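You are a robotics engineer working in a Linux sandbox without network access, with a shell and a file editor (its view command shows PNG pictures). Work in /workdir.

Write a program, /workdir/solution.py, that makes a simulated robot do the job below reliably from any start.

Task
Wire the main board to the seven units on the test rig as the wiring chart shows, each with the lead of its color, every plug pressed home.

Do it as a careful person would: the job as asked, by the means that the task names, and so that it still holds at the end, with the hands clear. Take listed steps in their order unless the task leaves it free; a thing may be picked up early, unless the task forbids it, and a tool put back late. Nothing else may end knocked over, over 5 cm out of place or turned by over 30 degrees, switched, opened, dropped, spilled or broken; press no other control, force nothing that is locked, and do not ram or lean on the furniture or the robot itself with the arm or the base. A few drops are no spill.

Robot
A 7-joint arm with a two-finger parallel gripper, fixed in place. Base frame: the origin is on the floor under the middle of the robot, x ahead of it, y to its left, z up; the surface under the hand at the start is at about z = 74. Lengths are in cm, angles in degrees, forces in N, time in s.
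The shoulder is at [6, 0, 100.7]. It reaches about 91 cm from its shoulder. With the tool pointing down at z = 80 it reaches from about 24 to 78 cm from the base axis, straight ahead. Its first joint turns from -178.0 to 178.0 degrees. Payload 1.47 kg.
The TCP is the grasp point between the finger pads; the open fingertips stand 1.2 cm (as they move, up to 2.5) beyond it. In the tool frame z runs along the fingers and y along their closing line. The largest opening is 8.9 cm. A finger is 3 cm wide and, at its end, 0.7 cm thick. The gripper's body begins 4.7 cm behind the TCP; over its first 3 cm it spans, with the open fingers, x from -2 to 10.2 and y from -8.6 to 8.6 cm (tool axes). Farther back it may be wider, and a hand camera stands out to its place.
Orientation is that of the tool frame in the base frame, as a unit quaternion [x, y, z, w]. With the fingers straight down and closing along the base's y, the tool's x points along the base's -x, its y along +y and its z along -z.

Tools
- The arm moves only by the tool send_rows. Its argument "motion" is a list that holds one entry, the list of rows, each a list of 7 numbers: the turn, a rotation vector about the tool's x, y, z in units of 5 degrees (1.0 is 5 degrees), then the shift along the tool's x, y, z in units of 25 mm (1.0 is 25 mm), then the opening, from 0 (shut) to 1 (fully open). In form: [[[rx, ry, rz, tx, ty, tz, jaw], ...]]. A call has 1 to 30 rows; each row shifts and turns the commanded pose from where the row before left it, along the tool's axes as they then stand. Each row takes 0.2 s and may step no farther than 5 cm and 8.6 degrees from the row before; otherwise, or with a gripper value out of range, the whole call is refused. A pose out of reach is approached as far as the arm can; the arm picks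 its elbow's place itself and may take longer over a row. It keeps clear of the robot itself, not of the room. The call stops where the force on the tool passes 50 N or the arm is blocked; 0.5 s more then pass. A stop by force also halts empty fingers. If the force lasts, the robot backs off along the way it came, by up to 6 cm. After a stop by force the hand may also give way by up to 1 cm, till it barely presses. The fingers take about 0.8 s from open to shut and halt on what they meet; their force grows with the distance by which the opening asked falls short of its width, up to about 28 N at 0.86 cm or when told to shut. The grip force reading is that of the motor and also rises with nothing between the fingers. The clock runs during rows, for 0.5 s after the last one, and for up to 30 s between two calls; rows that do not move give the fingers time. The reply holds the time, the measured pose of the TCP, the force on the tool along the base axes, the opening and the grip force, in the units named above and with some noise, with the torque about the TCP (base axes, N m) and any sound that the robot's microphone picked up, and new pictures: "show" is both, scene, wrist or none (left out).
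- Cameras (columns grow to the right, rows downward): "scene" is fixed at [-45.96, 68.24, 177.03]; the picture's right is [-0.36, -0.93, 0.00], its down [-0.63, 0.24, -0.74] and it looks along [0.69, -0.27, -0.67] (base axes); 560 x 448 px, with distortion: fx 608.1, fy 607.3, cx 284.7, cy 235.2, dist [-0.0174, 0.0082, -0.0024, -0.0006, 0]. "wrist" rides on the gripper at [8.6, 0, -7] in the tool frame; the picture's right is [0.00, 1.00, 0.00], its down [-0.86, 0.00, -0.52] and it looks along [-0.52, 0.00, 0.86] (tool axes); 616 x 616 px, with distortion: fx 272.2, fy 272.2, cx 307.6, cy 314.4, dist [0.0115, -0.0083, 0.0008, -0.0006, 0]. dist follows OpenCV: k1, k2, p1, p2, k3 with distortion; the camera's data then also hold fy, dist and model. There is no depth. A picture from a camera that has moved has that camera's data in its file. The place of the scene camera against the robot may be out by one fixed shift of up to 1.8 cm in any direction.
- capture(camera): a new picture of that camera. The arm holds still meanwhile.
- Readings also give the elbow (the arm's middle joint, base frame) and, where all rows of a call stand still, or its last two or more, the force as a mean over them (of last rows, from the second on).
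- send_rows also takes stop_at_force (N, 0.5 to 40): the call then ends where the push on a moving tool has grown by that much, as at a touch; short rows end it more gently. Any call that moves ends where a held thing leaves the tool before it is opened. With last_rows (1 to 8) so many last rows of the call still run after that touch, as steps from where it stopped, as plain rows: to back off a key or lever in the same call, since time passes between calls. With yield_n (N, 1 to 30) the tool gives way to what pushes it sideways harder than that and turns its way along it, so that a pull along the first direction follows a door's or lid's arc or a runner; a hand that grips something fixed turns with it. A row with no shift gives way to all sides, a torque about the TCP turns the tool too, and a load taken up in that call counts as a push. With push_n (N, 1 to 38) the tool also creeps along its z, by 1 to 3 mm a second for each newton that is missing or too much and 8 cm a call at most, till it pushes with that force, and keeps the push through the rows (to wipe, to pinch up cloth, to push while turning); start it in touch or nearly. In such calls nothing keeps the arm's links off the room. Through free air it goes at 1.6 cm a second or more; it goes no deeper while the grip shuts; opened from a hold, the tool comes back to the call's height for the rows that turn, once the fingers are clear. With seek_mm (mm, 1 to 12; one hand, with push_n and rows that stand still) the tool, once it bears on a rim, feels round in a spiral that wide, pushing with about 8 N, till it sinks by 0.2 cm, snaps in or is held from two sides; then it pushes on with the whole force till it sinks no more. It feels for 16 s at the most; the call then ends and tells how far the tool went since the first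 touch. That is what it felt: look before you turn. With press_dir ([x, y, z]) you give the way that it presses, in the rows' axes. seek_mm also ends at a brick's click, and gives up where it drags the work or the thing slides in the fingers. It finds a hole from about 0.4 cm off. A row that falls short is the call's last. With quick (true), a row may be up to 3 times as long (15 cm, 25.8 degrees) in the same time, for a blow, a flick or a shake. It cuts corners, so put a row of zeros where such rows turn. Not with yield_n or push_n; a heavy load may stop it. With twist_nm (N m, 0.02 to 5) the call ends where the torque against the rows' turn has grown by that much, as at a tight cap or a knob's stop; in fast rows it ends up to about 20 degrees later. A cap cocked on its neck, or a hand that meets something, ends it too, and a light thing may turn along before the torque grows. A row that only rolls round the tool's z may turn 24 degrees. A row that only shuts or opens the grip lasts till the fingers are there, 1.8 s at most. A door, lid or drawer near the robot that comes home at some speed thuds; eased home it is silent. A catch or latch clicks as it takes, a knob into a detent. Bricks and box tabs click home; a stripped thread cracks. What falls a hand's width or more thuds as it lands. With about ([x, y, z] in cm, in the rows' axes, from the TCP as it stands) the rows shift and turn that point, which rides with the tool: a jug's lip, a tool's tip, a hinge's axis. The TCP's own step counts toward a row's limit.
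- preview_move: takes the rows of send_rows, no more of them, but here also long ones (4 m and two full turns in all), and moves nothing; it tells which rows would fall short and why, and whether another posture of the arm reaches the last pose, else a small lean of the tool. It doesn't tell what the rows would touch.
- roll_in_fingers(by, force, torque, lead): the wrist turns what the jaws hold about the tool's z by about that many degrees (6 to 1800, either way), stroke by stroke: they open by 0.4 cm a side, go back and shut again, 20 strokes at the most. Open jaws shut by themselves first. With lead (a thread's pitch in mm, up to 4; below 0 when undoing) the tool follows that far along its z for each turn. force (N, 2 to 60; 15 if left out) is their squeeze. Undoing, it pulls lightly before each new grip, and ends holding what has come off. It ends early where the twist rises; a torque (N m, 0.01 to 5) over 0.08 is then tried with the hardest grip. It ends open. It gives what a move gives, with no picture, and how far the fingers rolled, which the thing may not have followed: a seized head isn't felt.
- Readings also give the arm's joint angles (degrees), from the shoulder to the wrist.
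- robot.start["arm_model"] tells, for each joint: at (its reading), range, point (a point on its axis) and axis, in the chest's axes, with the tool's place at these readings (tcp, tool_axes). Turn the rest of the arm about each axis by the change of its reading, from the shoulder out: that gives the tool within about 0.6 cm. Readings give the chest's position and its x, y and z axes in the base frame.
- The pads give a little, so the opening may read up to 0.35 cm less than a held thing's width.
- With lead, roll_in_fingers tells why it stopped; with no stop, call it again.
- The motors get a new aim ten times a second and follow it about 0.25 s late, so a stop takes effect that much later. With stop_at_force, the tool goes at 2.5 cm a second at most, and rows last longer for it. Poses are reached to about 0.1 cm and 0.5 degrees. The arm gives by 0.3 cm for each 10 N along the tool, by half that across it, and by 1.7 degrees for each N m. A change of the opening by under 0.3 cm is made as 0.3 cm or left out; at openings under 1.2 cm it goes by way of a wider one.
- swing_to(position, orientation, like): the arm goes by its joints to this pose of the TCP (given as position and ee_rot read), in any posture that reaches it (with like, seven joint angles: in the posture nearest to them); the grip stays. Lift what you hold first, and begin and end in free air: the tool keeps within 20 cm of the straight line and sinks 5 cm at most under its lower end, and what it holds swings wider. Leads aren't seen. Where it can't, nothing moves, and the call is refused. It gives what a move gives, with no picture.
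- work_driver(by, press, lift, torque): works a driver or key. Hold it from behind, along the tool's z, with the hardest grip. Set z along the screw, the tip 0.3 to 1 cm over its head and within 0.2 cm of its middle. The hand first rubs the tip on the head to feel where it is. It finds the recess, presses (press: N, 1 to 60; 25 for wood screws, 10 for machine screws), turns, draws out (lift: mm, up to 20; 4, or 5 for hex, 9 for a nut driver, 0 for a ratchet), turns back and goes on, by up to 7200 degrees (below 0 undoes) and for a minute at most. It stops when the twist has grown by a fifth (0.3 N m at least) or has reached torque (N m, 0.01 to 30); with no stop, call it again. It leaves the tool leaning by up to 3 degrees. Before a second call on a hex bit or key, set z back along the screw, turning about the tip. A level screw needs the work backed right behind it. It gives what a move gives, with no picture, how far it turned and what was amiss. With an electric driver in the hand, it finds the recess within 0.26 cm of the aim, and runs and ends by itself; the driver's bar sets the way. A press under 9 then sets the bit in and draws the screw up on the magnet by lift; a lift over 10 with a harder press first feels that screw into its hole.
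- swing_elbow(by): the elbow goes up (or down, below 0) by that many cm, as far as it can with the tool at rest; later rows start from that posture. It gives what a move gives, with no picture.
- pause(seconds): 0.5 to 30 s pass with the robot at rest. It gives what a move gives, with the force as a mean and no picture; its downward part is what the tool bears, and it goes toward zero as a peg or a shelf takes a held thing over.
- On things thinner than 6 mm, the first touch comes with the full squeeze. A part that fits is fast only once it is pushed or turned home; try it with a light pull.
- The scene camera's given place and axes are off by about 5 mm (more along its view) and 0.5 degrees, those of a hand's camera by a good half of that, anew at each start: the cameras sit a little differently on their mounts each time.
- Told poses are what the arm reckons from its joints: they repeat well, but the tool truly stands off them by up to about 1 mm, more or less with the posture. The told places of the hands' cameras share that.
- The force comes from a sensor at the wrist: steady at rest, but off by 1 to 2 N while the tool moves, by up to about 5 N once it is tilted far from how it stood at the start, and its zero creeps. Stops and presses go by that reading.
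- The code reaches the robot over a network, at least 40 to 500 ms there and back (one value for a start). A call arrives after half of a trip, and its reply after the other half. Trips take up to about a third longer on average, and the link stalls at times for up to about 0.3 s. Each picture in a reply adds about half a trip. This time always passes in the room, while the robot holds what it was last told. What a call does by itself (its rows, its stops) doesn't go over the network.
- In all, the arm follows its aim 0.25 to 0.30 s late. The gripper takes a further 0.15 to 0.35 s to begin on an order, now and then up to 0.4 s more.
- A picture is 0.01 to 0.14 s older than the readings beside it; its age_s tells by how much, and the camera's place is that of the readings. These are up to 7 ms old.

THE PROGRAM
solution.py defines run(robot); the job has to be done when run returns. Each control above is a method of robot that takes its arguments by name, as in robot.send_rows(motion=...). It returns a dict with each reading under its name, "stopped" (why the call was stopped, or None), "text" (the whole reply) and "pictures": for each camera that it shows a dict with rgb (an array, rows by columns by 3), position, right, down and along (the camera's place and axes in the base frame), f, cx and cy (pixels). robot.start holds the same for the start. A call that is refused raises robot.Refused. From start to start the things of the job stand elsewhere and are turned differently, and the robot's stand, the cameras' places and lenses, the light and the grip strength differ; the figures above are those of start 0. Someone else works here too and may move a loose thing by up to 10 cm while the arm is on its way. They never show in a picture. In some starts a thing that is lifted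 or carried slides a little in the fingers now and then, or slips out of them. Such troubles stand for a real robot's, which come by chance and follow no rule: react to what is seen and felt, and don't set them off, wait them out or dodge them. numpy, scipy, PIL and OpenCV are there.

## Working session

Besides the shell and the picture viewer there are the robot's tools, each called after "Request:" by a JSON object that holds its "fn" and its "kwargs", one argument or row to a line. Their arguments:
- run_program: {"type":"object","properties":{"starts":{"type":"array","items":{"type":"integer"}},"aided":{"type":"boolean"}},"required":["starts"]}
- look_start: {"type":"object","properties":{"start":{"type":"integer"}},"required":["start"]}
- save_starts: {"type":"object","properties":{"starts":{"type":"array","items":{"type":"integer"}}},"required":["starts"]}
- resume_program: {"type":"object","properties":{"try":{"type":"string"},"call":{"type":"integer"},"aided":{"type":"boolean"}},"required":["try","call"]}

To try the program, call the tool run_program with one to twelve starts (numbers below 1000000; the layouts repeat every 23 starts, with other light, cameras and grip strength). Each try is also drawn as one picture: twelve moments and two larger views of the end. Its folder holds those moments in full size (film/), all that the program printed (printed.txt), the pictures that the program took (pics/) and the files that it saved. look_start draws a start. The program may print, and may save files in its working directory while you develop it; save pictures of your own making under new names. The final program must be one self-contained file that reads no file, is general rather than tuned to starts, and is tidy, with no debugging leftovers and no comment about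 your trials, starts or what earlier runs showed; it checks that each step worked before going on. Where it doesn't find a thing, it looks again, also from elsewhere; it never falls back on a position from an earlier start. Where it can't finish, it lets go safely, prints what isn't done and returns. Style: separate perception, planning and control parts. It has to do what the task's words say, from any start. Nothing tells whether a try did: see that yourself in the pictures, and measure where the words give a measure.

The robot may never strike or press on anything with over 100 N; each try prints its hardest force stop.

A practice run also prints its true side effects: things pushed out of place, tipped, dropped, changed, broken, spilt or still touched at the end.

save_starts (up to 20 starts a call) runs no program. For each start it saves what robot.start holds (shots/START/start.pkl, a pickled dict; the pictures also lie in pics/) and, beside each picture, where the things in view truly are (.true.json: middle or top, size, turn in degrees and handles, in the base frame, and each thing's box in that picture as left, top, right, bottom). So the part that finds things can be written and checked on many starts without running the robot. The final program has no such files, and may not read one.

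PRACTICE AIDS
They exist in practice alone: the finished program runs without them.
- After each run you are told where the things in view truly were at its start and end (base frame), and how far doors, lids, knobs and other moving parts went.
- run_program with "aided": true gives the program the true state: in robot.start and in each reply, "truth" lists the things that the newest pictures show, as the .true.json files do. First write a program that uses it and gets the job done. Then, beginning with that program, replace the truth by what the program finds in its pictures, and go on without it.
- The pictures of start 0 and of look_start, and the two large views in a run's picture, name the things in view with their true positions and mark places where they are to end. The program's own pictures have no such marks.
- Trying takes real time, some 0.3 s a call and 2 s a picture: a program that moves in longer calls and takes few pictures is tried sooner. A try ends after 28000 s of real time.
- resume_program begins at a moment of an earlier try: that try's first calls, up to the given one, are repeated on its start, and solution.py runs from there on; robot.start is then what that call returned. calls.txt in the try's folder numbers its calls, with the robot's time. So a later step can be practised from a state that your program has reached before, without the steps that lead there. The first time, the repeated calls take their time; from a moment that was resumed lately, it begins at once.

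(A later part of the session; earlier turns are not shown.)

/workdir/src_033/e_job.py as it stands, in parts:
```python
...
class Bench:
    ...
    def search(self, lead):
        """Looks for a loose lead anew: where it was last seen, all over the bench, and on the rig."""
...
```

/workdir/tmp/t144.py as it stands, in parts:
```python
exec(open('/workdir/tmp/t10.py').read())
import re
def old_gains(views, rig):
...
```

```bash
cd /workdir && sed -i 's/^import re$/import re,sys/' tmp/t144.py && (python tmp/t144.py 034_start65 034_start60 034_start64 034_start67 034_start59 034_start58 > tmp/o1 &  python tmp/t144.py 034_start61 034_start62 034_start63 034_start66 034_start68 034_start93 028_start78 > tmp/o2; wait); cat tmp/o1 tmp/o2
```

```text
start65 36 [-31.1   25.38   0.6 ] [ 5. -0.  0.] c0.86 q0.76 | [-31.09  25.34   0.6 ] [ 5. -0.  0.] c0.49 q0.91
start65 83 [-13.15 -12.65   1.19] [161.   6.  68.] c0.77 q0.84 | [-13.14 -12.66   0.88] [161.  14.  -0.] c0.50 q0.89
start65 99 [-13.22 -12.72   1.08] [160.   9.  90.] c0.71 q0.87 | [-13.2  -12.77   0.89] [160.  15.   0.] c0.33 q0.94
start65 130 [-13.24 -12.67   1.14] [160.   3. 122.] c1.08 q0.75 | [-13.21 -12.59   0.87] [160.  14.   0.] c1.20 q0.83
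start60 36 [-28.2   25.07   0.61] [-5. -0.  0.] c0.43 q0.89 | [-28.19  25.06   0.61] [-5. -0.  0.] c0.50 q0.91
start60 82 [-12.97 -12.42   0.92] [162.  16.  -0.] c0.60 q0.88 | [-12.96 -12.42   0.92] [162.  16.  -0.] c0.64 q0.89
start64 37 [-23.07  21.89   0.66] [-7. -0.  0.] c0.38 q0.91 | [-23.07  21.89   0.66] [-7. -0.  0.] c0.36 q0.88
start64 100 [-12.61 -12.77   1.01] [162.  18.  -0.] c0.68 q0.93 | [-12.62 -12.77   1.01] [162.  18.  -0.] c0.61 q0.93
start67 35 [-30.11  22.1    0.63] [ 8. -0.  0.] c0.36 q0.92 | [-30.11  22.1    0.63] [ 8. -0.  0.] c0.33 q0.91
start67 82 [-12.6  -12.73   0.89] [164.  13.  -0.] c0.65 q0.89 | [-12.6  -12.73   0.89] [164.  13.  -0.] c0.61 q0.89
start59 36 [-26.01  25.51   0.61] [-12.  -0.   0.] c0.60 q0.88 | [-26.01  25.51   0.61] [-12.  -0.   0.] c0.61 q0.88
start59 81 [-12.54 -12.45   0.89] [164.  14.  -0.] c0.58 q0.92 | [-12.54 -12.45   0.89] [164.  14.  -0.] c0.59 q0.91
start58 32 [-26.47   8.98   0.62] [-23.  -0.   0.] c0.34 q0.86 | [-26.47   8.98   0.62] [-23.  -0.   0.] c0.35 q0.86
start58 79 [-13.65 -11.77   0.9 ] [158.  15.  -0.] c0.47 q0.91 | [-13.65 -11.77   0.9 ] [158.  15.  -0.] c0.48 q0.91
start61 39 [-34.99  21.23   0.61] [11. -0.  0.] c0.57 q0.91 | [-34.99  21.23   0.61] [11. -0.  0.] c0.57 q0.91
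start61 85 [-13.06 -12.83   0.92] [160.  16.  -0.] c0.62 q0.88 | [-13.06 -12.83   0.92] [160.  16.  -0.] c0.63 q0.88
start62 33 [-29.09 -13.31   0.62] [-178.   -0.    0.] c0.32 q0.88 | [-29.09 -13.31   0.62] [-178.   -0.    0.] c0.32 q0.88
start62 65 [-13.06 -13.49   0.9 ] [94. 14.  0.] c0.52 q0.92 | [-13.06 -13.49   0.9 ] [94. 14.  0.] c0.52 q0.92
start62 111 [-11.34  -9.2    1.3 ] [-170.   22.   90.] c0.23 q0.91 | [-11.34  -9.2    1.3 ] [-170.   22.   90.] c0.23 q0.91
start63 37 [-22.54  20.35   0.63] [-10.  -0.   0.] c0.45 q0.86 | [-22.53  20.35   0.63] [-10.  -0.   0.] c0.41 q0.86
start63 63 [-22.66  20.36   0.63] [-9. -0.  0.] c0.61 q0.89 | [-22.66  20.36   0.63] [-9. -0.  0.] c0.55 q0.89
start63 107 [-13.11 -12.57   0.91] [161.  14.  -0.] c0.72 q0.89 | [-13.12 -12.57   0.91] [161.  14.  -0.] c0.65 q0.90
start66 37 [-27.65  18.63   0.61] [-2. -0.  0.] c0.50 q0.89 | [-27.65  18.63   0.61] [-2. -0.  0.] c0.51 q0.89
start66 83 [-12.9  -12.51   0.87] [161.  13.  -0.] c0.52 q0.87 | [-12.89 -12.51   0.87] [161.  13.  -0.] c0.52 q0.87
start68 36 [-23.67 -13.03   0.63] [-168.   -0.    0.] c0.28 q0.88 | [-23.67 -13.03   0.63] [-168.   -0.    0.] c0.29 q0.88
start68 73 [-13.03 -13.53   0.91] [95. 14.  0.] c0.65 q0.89 | [-13.03 -13.53   0.91] [95. 14.  0.] c0.66 q0.88
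start68 120 [-12.65 -10.75   1.23] [177.  16.  90.] c0.59 q0.91 | [-12.65 -10.75   1.23] [177.  16.  90.] c0.60 q0.91
start93 37 [-27.28  15.31   0.59] [-6. -0.  0.] c0.34 q0.90 | [-27.28  15.31   0.59] [-6. -0.  0.] c0.37 q0.90
start93 82 [-12.75 -12.43   0.9 ] [163.  16.  -0.] c0.61 q0.93 | [-12.75 -12.43   0.9 ] [163.  16.  -0.] c0.65 q0.92
```

```bash
cd /workdir && python tmp/ev.py 034_start65 034_start59; grep -v "   press" runs/034_start65/log.txt | tail -n 75 | cut -c1-220
```

```text
start65 whA:62/0 90.whB!not_where 107.whB!squarely 212.whB!not_where 229.whB!squarely 247.whBlay 253.whBOVER 264.P4 264.lay 265.POP 293.whA!squarely whA:53/0x5 whB:66/-90 grA:68/0 grB:53/-180x3 578.puA!SETBACK_connect_boar 638.puAlay puA:62/-180 714.puB!not_where 735.puBPOP puB:67/0 757.puBHOOK 815.puA!can_be_taken yeA:56/-60 1032.yeAHOOK yeB:56/-90r
start59 whA:68/0 whB:55/-180 grA:68/0 grB:56/-180 puA:68/-180 puB:59/-90r yeA:62/-60 601.yeB!not_go 622.yeB!in_the_way 735.yeBOVER 746.P3 746.lay 747.POP yeA:68/-90r yeB:60/-90rr reA:68/-180 reB:54/-90 blA:68/-180 blB:51/-90
[788 1358s] scan (-36, 6) blue:(-37,-16)(-40,12) orange:(-31,18)(-34,-11)
[791 1364s] scan (36, 6) red:(22,20)(31,-7)b0.9 yellow:(22,-16)(27,12c)
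[794 1370s] scan (-48, -8) blue:(-40,12)(-37,-16) orange:(-31,18)(-34,-11)
[799 1379s] scan (48, -8) red:(31,-7)(22,20)b2.3 yellow:(22,-16)(27,12c)
[804 1386s] scan (-44, 24) blue:(-40,12)(-37,-16) orange:(-31,18)(-34,-11)
[807 1393s] scan (44, 24) red:(22,20)(31,-7)b2.3 yellow:(27,12c)(22,-16)
[815 1405s]   inspect purple [3.7 7.8 2. ] [127.  31.  64.] h 0.5 
[815 1405s] SETBACK connect_board no plug of the purple lead can be taken w 2.6 q [  62.  -33. -127.  131. -128.  -37.   74.]
[818 1410s] == connect_board purple
[821 1413s] scan (0, -10) yellow:(27,12c)(23,-16)
[826 1420s] scan (36, 6) red:(22,20)(31,-7)b0.8 yellow:(23,-16)(27,12c)
[829 1427s] scan (-36, 6) blue:(-37,-16)(-40,12) orange:(-31,18)(-34,-11)
[832 1433s] scan (44, 24) red:(22,20)(31,-7)b0.8 yellow:(27,12c)(23,-16)
[835 1437s] scan (48, -8) red:(22,20)(31,-7)b2.3 yellow:(22,-16)(27,12c)
[838 1444s] scan (-44, 24) blue:(-40,12)(-37,-16) orange:(-31,18)(-34,-11)
[843 1452s] scan (-48, -8) blue:(-40,12)(-37,-16) orange:(-34,-11)(-31,18)
[850 1461s]   inspect purple [3.6 7.7 2.1] [127.  31.  60.] h 0.5 
[850 1461s] SETBACK connect_board no plug of the purple lead can be taken w 3.6 q [  61.  -34. -127.  131. -129.  -37.   75.]
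[852 1465s] == connect_board purple
[855 1468s] scan (0, -10) yellow:(27,12c)(22,-16)
[860 1475s] scan (36, 6) red:(22,20)(31,-7)b1.1 yellow:(23,-16)(27,12c)
[863 1481s] scan (-36, 6) blue:(-37,-16)(-40,12) orange:(-31,18)(-34,-11)
[866 1488s] scan (44, 24) red:(22,20)(31,-7)b1.1 yellow:(27,12c)(23,-16)
[869 1492s] scan (48, -8) red:(22,20)(31,-7)b2.2 yellow:(22,-16)(27,12c)
[872 1499s] scan (-44, 24) blue:(-40,12)(-37,-16) orange:(-31,18)(-34,-11)
[877 1506s] scan (-48, -8) blue:(-40,12)(-37,-16) orange:(-34,-11)(-31,18)
[884 1515s]   inspect purple [3.7 7.7 2.1] [127.  31.  60.] h 0.5 
[884 1515s] SETBACK connect_board no plug of the purple lead can be taken w 3.6 q [  60.  -33. -126.  132. -128.  -36.   75.]
[886 1518s] == connect_board purple
[889 1521s] scan (0, -10) yellow:(27,12c)(22,-16)
[894 1529s] scan (36, 6) red:(22,20)(31,-7)b0.9 yellow:(23,-16)(27,12c)
[897 1535s] scan (-36, 6) blue:(-37,-16)(-40,12) orange:(-31,18)(-34,-11)
[900 1542s] scan (44, 24) red:(22,20)(31,-7)b0.9 yellow:(27,12c)(23,-16)
[903 1546s] scan (48, -8) red:(22,20)(31,-7)b2.0 yellow:(22,-16)(27,12c)
[908 1554s] scan (-44, 24) blue:(-40,12)(-37,-16) orange:(-31,18)(-34,-11)
[913 1560s] scan (-48, -8) blue:(-40,12)(-37,-16) orange:(-31,18)(-34,-11)
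[920 1568s]   inspect purple [3.7 7.7 2.1] [127.  31.  61.] h 0.5 
[920 1568s] SETBACK connect_board no plug of the purple lead can be taken w 3.6 q [  62.  -33. -128.  131. -128.  -38.   75.]
[922 1572s] == connect_board purple
[925 1575s] scan (0, -10) yellow:(28,12c)(23,-16)
[930 1583s] scan (36, 6) red:(22,20)(31,-7)b1.1 yellow:(23,-16)(27,12c)
[933 1589s] scan (-36, 6) blue:(-37,-16)(-40,12) orange:(-31,18)(-34,-11)
[936 1595s] scan (44, 24) red:(22,20)(31,-7)b1.1 yellow:(27,12c)(23,-16)
[939 1599s] scan (48, -8) red:(22,20)(31,-7)b2.8 yellow:(22,-16)(27,12c)
[942 1607s] scan (-44, 24) blue:(-40,12)(-37,-16) orange:(-31,18)(-34,-11)
[947 1614s] scan (-48, -8) blue:(-40,12)(-37,-16) orange:(-34,-11)(-31,18)
[954 1622s]   inspect purple [3.6 7.6 2.2] [126.  31.  63.] h 0.6 
[954 1622s] SETBACK connect_board no plug of the purple lead can be taken w 3.6 q [  62.  -33. -128.  131. -128.  -38.   74.]
[956 1626s] == connect_board purple
[959 1629s] scan (0, -10) yellow:(27,12c)(22,-16)
[964 1636s] scan (36, 6) red:(22,20)(31,-7)b1.4 yellow:(22,-16)(27,12c)
[967 1642s] scan (-36, 6) blue:(-37,-16)(-40,12) orange:(-31,18)(-34,-11)
[970 1649s] scan (44, 24) red:(22,20)(31,-7)b1.4 yellow:(27,12c)(22,-16)
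[973 1653s] scan (48, -8) red:(22,20)(31,-7)b3.0 yellow:(22,-16)(27,12c)
[976 1660s] scan (-44, 24) blue:(-40,12)(-37,-16) orange:(-31,18)(-34,-11)
[980 1665s] scan (-48, -8) blue:(-40,12)(-37,-16) orange:(-31,18)(-34,-11)
[987 1673s]   inspect purple [3.7 7.7 2.1] [127.  30.  61.] h 0.5 
[987 1673s] SETBACK connect_board no plug of the purple lead can be taken w 3.6 q [  61.  -34. -127.  131. -129.  -37.   75.]
[989 1677s] == connect_board yellow
[997 1688s]   inspect yellow [ 22.5 -16.    0.7] [-107.    0.   90.] h 0.0 
[1005 1698s]   grasped lean 56 w 1.4 open 3.0 tipx -0.60 width 1.44 N 27.8 
[1011 1717s]   carried side -60 w 1.4 
[1029 1745s]   HOME off [-0.11 -0.05 -0.09]
[1032 1750s]   HOOK [ 2.6 -4.4 13. ] [ 3.14  1.99 -6.01] [-1.7  1.6  0.1]
[1039 1765s] == connect_other_end yellow
[1047 1777s]   inspect yellow [-15.2  -8.6   1.1] [-99.  15.  79.] h 0.0 
[1056 1787s]   grasped lean 56 w 1.4 open 3.0 tipx -0.62 width 1.44 N 27.9 
[1059 1793s]   carried side -90 w 1.4 
[1079 1824s]   HOME off [-0.01  0.05  0.02]
[1089 1842s] scan (36, 6) red:(22,20)(31,-7)
[1089 1842s] == connect_board red
[1095 1851s]   inspect red [22.1 19.8  0.7] [108.  -0.   0.] h 0.0 
[1103 1862s]   grasped lean 56 w 1.4 open 3.0 tipx 0.01 width 1.48 N 27.7 
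[1109 1880s]   carried side 180 w 1.44 
[1122 1900s] end [3, 4, 5, 9, 10, 13] sounds snappopsnapsnapsnapsnapsnappopsnappopsnapsnap cpu 180
```

```bash
cd /workdir && grep -v "   press" runs/034_start65/log.txt | awk -F'[][ ]' '$2>560 && $2<790' | cut -c1-220; ls runs/034_start65/v7[0-9]*.pkl | tr '\n' ' '; cat tmp/s1.py
```

```text
[562 978s] scan (-36, 6) blue:(-37,-16)(-40,12) orange:(-31,18)(-34,-11)
[562 978s] == connect_board purple
[568 991s]   inspect purple [36.1 14.5  0.6] [106.  -0.   0.] h 0.0 
[578 1005s]   grasped lean 68 w 1.8 open 2.7 tipx 0.09 width 1.89 N 27.5 
[578 1005s] SETBACK connect_board the flat purple plug sits askew in the fingers w 1.89 q [ 104.  -84. -134.   51.   35.   42. -121.]
[584 1015s] scan (36, 6) red:(22,20)(31,-7)b1.0 purple:(36,15)(45,-13) yellow:(22,-16)(27,12c)
[584 1015s] == connect_board purple
[587 1017s] scan (36, 6) red:(22,20)(31,-7)b1.1 purple:(36,15) yellow:(22,-16)(27,12c)
[591 1023s] scan (0, -10) yellow:(22,-16)(27,13c)
[594 1028s] scan (48, -8) red:(22,20)(31,-7)b2.5 purple:(45,-13)(36,15) yellow:(22,-16)(27,12c)
[601 1041s]   inspect purple [36.3 14.5  0.6] [105.  -0.   0.] h 0.0 
[609 1054s]   grasped lean 53 w 1.8 open 2.7 tipx -0.09 width 1.92 N 28.5 
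[609 1054s] SETBACK connect_board the flat purple plug sits askew in the fingers w 1.92 q [  97.  -87. -116.   60.  -20.   31.  -85.]
[615 1062s] scan (36, 6) red:(22,20)(31,-7)b1.2 purple:(36,14)(45,-13) yellow:(22,-16)(27,12c)
[615 1062s] == connect_board purple
[618 1064s] scan (36, 6) red:(22,20)(31,-7)b1.1 purple:(36,14) yellow:(22,-16)(27,12c)
[621 1069s] scan (0, -10) yellow:(27,12c)(22,-16)
[624 1074s] scan (48, -8) red:(31,-7)(22,20)b2.1 purple:(45,-13)(36,15) yellow:(22,-16)(27,12c)
[630 1083s]   inspect purple [ 45.1 -12.8   0.6] [-70.  -0.   0.] h 0.0 
[638 1094s]   grasped lean -0 w 1.8 open 3.4 tipx -0.45 width 1.79 N 27.5 
[638 1094s] == lay_down purple
[645 1118s]   carried side 180 w 1.79 
[651 1129s] scan (36, 6) red:(22,20)(31,-7)b1.1 purple:(15,-13)(-13,-14) yellow:(22,-16)(27,12c)
[651 1129s] == connect_board purple
[654 1133s] scan (0, -10) purple:(15,-12)(-13,-13) yellow:(27,12c)(22,-16)
[660 1143s]   inspect purple [ 15.5 -12.7   0.6] [ 4. -0.  0.] h 0.0 
[670 1155s]   grasped lean 62 w 1.8 open 3.4 tipx -0.39 width 1.79 N 28.0 
[676 1175s]   carried side 180 w 1.79 
[694 1203s]   HOME off [ 0.01 -0.04  0.08]
[699 1214s] == connect_other_end purple
[700 1218s]   swing [ 33. -51. -60. 122.  41.  41. -45.] off 25.0 None
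[707 1226s]   inspect purple [ 10.1 -10.    2.1] [131.  66.  -4.] h 0.0 
[714 1239s] SETBACK grasp the purple plug is not where it was w 2.72 q [  85.  -40. -130.  109.   -8.   67.   -1.]
[716 1242s] == connect_other_end purple
[724 1252s]   inspect purple [ 7.9 -8.6  1.1] [147.  26.  -0.] h 0.0 
[732 1265s]   grasped lean 67 w 1.8 open 2.7 tipx -0.49 width 1.85 N 28.1 
[735 1274s]   >  heard pop F [-0.3, 0.5, -0.1] w 1.85
[736 1274s]   carried side 0 w 1.85 
[754 1302s]   HOME off [0.12 0.05 0.09]
[757 1308s]   > stopped in row 15: the force on the tool changed by as much as was asked; the commanded pose now lies on the r heard pop F [-0.1, 0.4, 0.3] w 2.6
[757 1308s]   HOOK [10.7  6.7 13.6] [ 0.    2.02 -5.44] [-0.4 -0.1  0.3]
[780 1344s] check puJ -5.2 puU -3.2 whJ 0.4 whU 0.2 grJ 0.8 grU 0.8 | out [0, 1, 2, 3, 6, 7, 8, 10, 11, 12]
[780 1344s] == connect_board purple
[783 1350s] scan (0, -10) yellow:(27,12c)(23,-16)
[788 1358s] scan (-36, 6) blue:(-37,-16)(-40,12) orange:(-31,18)(-34,-11)
runs/034_start65/v704.pkl runs/034_start65/v707.pkl runs/034_start65/v714.pkl runs/034_start65/v721.pkl runs/034_start65/v724.pkl runs/034_start65/v728.pkl runs/034_start65/v731.pkl runs/034_start65/v736.pkl runs/034_start65/v741.pkl runs/034_start65/v759.pkl runs/034_start65/v766.pkl runs/034_start65/v769.pkl runs/034_start65/v772.pkl runs/034_start65/v775.pkl runs/034_start65/v780.pkl runs/034_start65/v783.pkl runs/034_start65/v788.pkl runs/034_start65/v791.pkl runs/034_start65/v794.pkl runs/034_start65/v799.pkl exec(open('/workdir/tmp/t10.py').read())
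import sys
out=sys.argv[1]; cols=int(sys.argv[2]); sc=float(sys.argv[3]); L=[]
for a in sys.argv[4:]:
    run,ns=a.split(':')
    for n in ns.split(','):
        V=vs(run); n=int(n); n=V[n] if n<0 else max(k for k in V if k<=n)
        im=cv2.resize(loadv(run,n).rgb[...,::-1].copy(),None,fx=sc,fy=sc,interpolation=cv2.INTER_AREA if sc<1 else cv2.INTER_CUBIC)
        cv2.putText(im,f'{run[-7:]} {n}',(3,14),0,0.5,(0,255,255),1); L.append(im)
while len(L)%cols: L.append(L[0]*0)
cv2.imwrite(out,np.vstack([np.hstack(L[i:i+cols]) for i in range(0,len(L),cols)]))
```

```bash
cd /workdir && python tmp/s1.py tmp/a.png 3 0.75 034_start65:704,724,736,759,769,815
```

```text
(no output)
```

View /workdir/tmp/a.png

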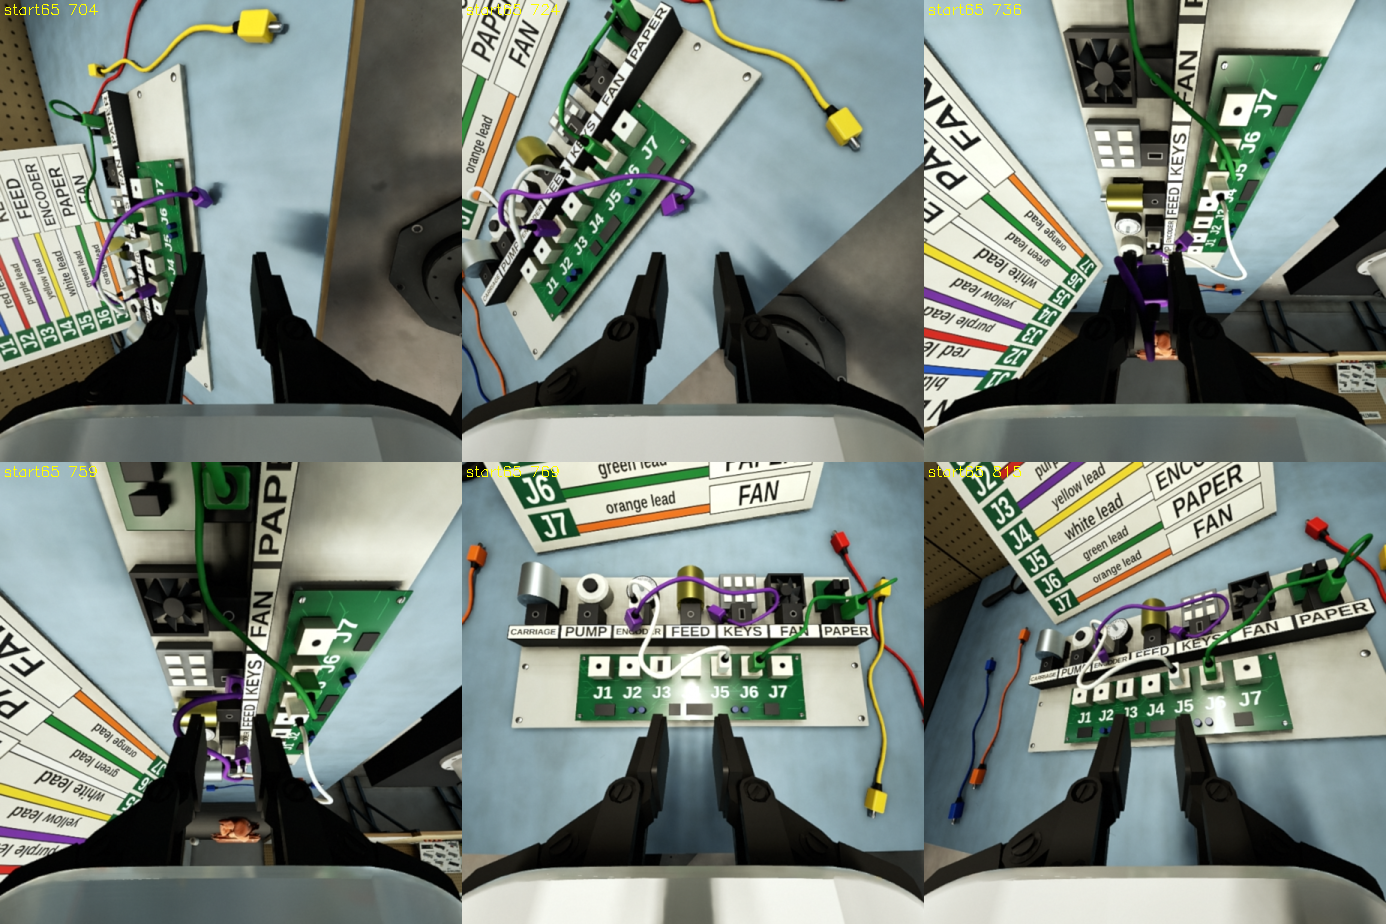

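```bash
cd /workdir && cat > tmp/t145.py <<'E'
import re,glob,numpy as np
J=dict(blue=0,red=1,purple=2,yellow=3,white=4,green=5,orange=6); n=0
for f in sorted(glob.glob('runs/02[2-9]*/log.txt')+glob.glob('runs/03*/log.txt')):
    T=open(f).read().split('== ')
    for i,t in enumerate(T):
        if not t.startswith('connect_other_end'): continue
        m=re.search(r'inspect (\w+) \[([^\]]*)\] \[([^\]]*)\]',t)
        if not m: continue
        p=np.array(m[2].split(),float); y=np.array(m[3].split(),float); a=np.array([3.6*(J[m[1]]-3),0])-p[:2]
        d=np.cos(np.radians(y[0])-np.arctan2(a[1],a[0])); n+=1
        if d>0.0 or y[1]>50:
            ev=re.findall(r'(HOME|HOOK|pop|SETBACK \w+ .{25}|no grip|carried side -?\d+)',t)
            print(f[5:-8],m[1],p,y,'dot %.2f'%d,ev, T[i+1][:9] if i+1<len(T) else '')
print(n)
E
python tmp/t145.py
```

```text
022_start24 purple [ 11.4 -10.2   1.8] [-36.  56.  54.] dot -1.00 ['SETBACK grasp the purple plug is not wh'] connect_o
022_start24 purple [ 11.6 -10.2   2.1] [151.  80.  23.] dot 1.00 ['carried side 0', 'SETBACK peck the plug did not go into '] connect_o
022_start24 purple [10.2 -9.   1. ] [104.  24.   4.] dot 0.73 [] lay_down 
022_start24 purple [ 9.8 -9.1  0.8] [89. 13.  2.] dot 0.55 ['carried side 0', 'HOME'] connect_b
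022_start25 green [-6.3 -8.5  1.2] [26. 29.  3.] dot 0.99 ['carried side 180', 'HOME', 'HOOK', 'HOOK', 'HOOK'] connect_b
022_start27 white [-9.8 -9.8  0.6] [74. -0.  0.] dot 0.79 ['no grip'] lay_down 
022_start27 green [-9.9 -8.9  1.8] [127.  53. 132.] dot -0.17 ['SETBACK grasp the green plug is not whe'] connect_o
022_start27 purple [ 11.8 -10.4   2.2] [ 143.   82. -169.] dot 1.00 ['carried side 0', 'HOME'] connect_b
022_start30 white [-8.1 -9.3  0.9] [ 59.   9. 167.] dot 0.94 ['carried side 180', 'SETBACK connect_other_end the plug did not go home '] connect_o
022_start30 white [-6.4 -8.5  1.3] [ 25. -18. 120.] dot 0.96 ['SETBACK grasp the white plug is not whe'] connect_o
022_start30 white [-6.7 -8.5  1.3] [ 48. -26.  95.] dot 0.99 ['no grip'] lay_down 
022_start32 white [-10.6  -7.6   1. ] [ -25.   25. -178.] dot 0.60 ['SETBACK grasp something is in the way o'] connect_o
022_start32 white [-10.9  -7.5   1.5] [-26.  37. 138.] dot 0.60 ['carried side -90', 'HOME'] connect_b
022_start34 white [-12.3  -9.1   4.8] [-60. -48.  79.] dot 0.00 ['no grip', 'SETBACK grasp the fingers did not close'] connect_o
022_start34 purple [11.1 -8.5  1.9] [ 145.   61. -179.] dot 1.00 ['SETBACK grasp the purple plug is not wh'] connect_o
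022_start34 purple [11.2 -8.5  1.9] [145.  59.   2.] dot 1.00 ['SETBACK grasp the purple plug is not wh'] connect_o
022_start34 purple [11.2 -8.5  1.9] [145.  60.   2.] dot 1.00 [] lay_down 
022_start34 purple [  8.  -10.8   1.8] [172.  56.   1.] dot 0.82 ['pop', 'carried side 180', 'HOME', 'HOOK'] connect_o
022_start34 purple [-9.9  9.2  2.2] [-131.   13.  134.] dot 0.25 ['no grip', 'no grip', 'SETBACK connect_other_end the free purple plug cann'] connect_o
022_start34 purple [-9.8  9.3  2.1] [-130.   13.   30.] dot 0.28 ['no grip', 'no grip', 'SETBACK connect_other_end the free purple plug cann'] connect_o
022_start34 purple [-9.8  9.3  2.1] [-131.   15.   47.] dot 0.26 ['no grip'] start_ove
022_start34 purple [ 7.3 -9.1  2.1] [ 83.  76. -85.] dot 0.54 ['carried side -90', 'HOME'] connect_b
025_start15 red [ 4.2 -8.4  0.9] [171.  11.  -1.] dot 0.89 ['SETBACK grasp the red plug is not where'] connect_o
025_start15 red [  7.3 -10.3   1. ] [-150.   -0.  139.] dot 0.42 ['carried side -90', 'SETBACK press the arm was stopped: stop', 'pop'] connect_o
025_start15 red [ 5.5 -8.5  0.7] [-168.   -0.    0.] dot 0.70 ['SETBACK grasp something is in the way o'] connect_o
025_start15 red [ 5.2 -8.   0.7] [-174.   -0.    0.] dot 0.78 ['no grip', 'no grip'] start_ove
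025_start15 green [ 7.2 -0.   5.1] [  48.   87. -127.] dot 0.67 ['SETBACK grasp something is in the way o'] connect_o
025_start15 green [7. 0. 5.] [102.  85. -77.] dot -0.21 ['SETBACK grasp something is in the way o'] connect_o
025_start15 green [ 6.9 -0.   4.9] [144.  86. 138.] dot -0.81 ['SETBACK grasp something is in the way o'] connect_o
025_start15 green [ 6.9 -0.1  5.1] [90. 84. 87.] dot 0.32 ['SETBACK grasp something is in the way o'] connect_o
025_start15 green [ 6.9 -0.2  5.2] [135.  87. 138.] dot -0.20 ['SETBACK grasp something is in the way o'] connect_o
025_start15 green [ 6.9 -0.2  5.1] [129.  87. -58.] dot -0.09 ['SETBACK grasp something is in the way o'] connect_o
025_start15 green [ 7.  -0.1  5.2] [62. 83. 68.] dot 0.81 ['SETBACK grasp something is in the way o'] connect_o
025_start15 green [ 7.  -0.1  5.1] [75. 83. 75.] dot 0.66 ['SETBACK grasp something is in the way o'] connect_o
025_start15 green [ 6.9 -0.1  5.2] [118.  87. 115.] dot -0.17 ['SETBACK grasp something is in the way o'] connect_o
025_start15 green [ 6.9 -0.1  5.1] [72. 84. 73.] dot 0.59 ['SETBACK grasp something is in the way o'] connect_o
025_start15 green [ 6.9 -0.2  5.1] [115.  87. 109.] dot 0.15 ['SETBACK grasp something is in the way o'] connect_o
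025_start15 green [ 7.  -0.1  5.2] [59. 83. 63.] dot 0.84 ['SETBACK grasp something is in the way o'] connect_o
025_start15 green [ 6.9 -0.1  5. ] [68. 84. 68.] dot 0.65 ['SETBACK grasp something is in the way o'] connect_b
025_start15 red [ -0.5 -11.7   0.7] [138.  -0.   0.] dot 0.95 ['carried side -90', 'pop', 'pop', 'pop', 'pop'] 
028_start76 red [ 5.2 -8.2  1.1] [-147.   19.  136.] dot 0.40 ['SETBACK carry the arm was stopped: stop'] connect_o
028_start76 red [ 2.4 -8.7  0.8] [-160.    5. -149.] dot 0.47 ['SETBACK grasp the arm was stopped: stop'] connect_o
028_start76 red [ 1.8 -8.2  0.4] [-168.   -0.   90.] dot 0.58 ['no grip'] 
031_start71 white [16.5 -8.5  1.6] [-135.   -2.   63.] dot 0.20 ['carried side -90', 'SETBACK peck the plug has given way in'] connect_o
031_start71 white [16.4 -8.1  1.2] [-126.  -41.   60.] dot 0.06 ['no grip', 'no grip', 'SETBACK connect_other_end the free white plug canno'] connect_o
031_start71 white [16.1 -8.2  1.4] [-139.   33.   91.] dot 0.27 [] lay_down 
031_start71 white [-10.5 -20.7   2.7] [   9.   -9. -126.] dot 0.69 ['SETBACK grasp the white plug is not whe'] connect_o
031_start71 white [-4.2 -3.6  2.8] [-54.  11.  -0.] dot 0.19 ['pop'] 
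031_start76 green [ 0.6 -8.3  1.5] [  1.  37. 147.] dot 0.64 [] lay_down 
034_start59 yellow [-7.7 -8.3  1.4] [-37.  24. 134.] dot 0.10 ['carried side -90', 'HOME'] connect_b
034_start65 white [-10.7  -8.9   1.6] [-17.  36. 116.] dot 0.66 ['carried side -90', 'HOME'] connect_b
034_start65 purple [ 10.1 -10.    2.1] [131.  66.  -4.] dot 0.97 ['SETBACK grasp the purple plug is not wh'] connect_o
034_start65 purple [ 7.9 -8.6  1.1] [147.  26.  -0.] dot 1.00 ['pop', 'carried side 0', 'HOME', 'pop', 'HOOK'] connect_b
635
```

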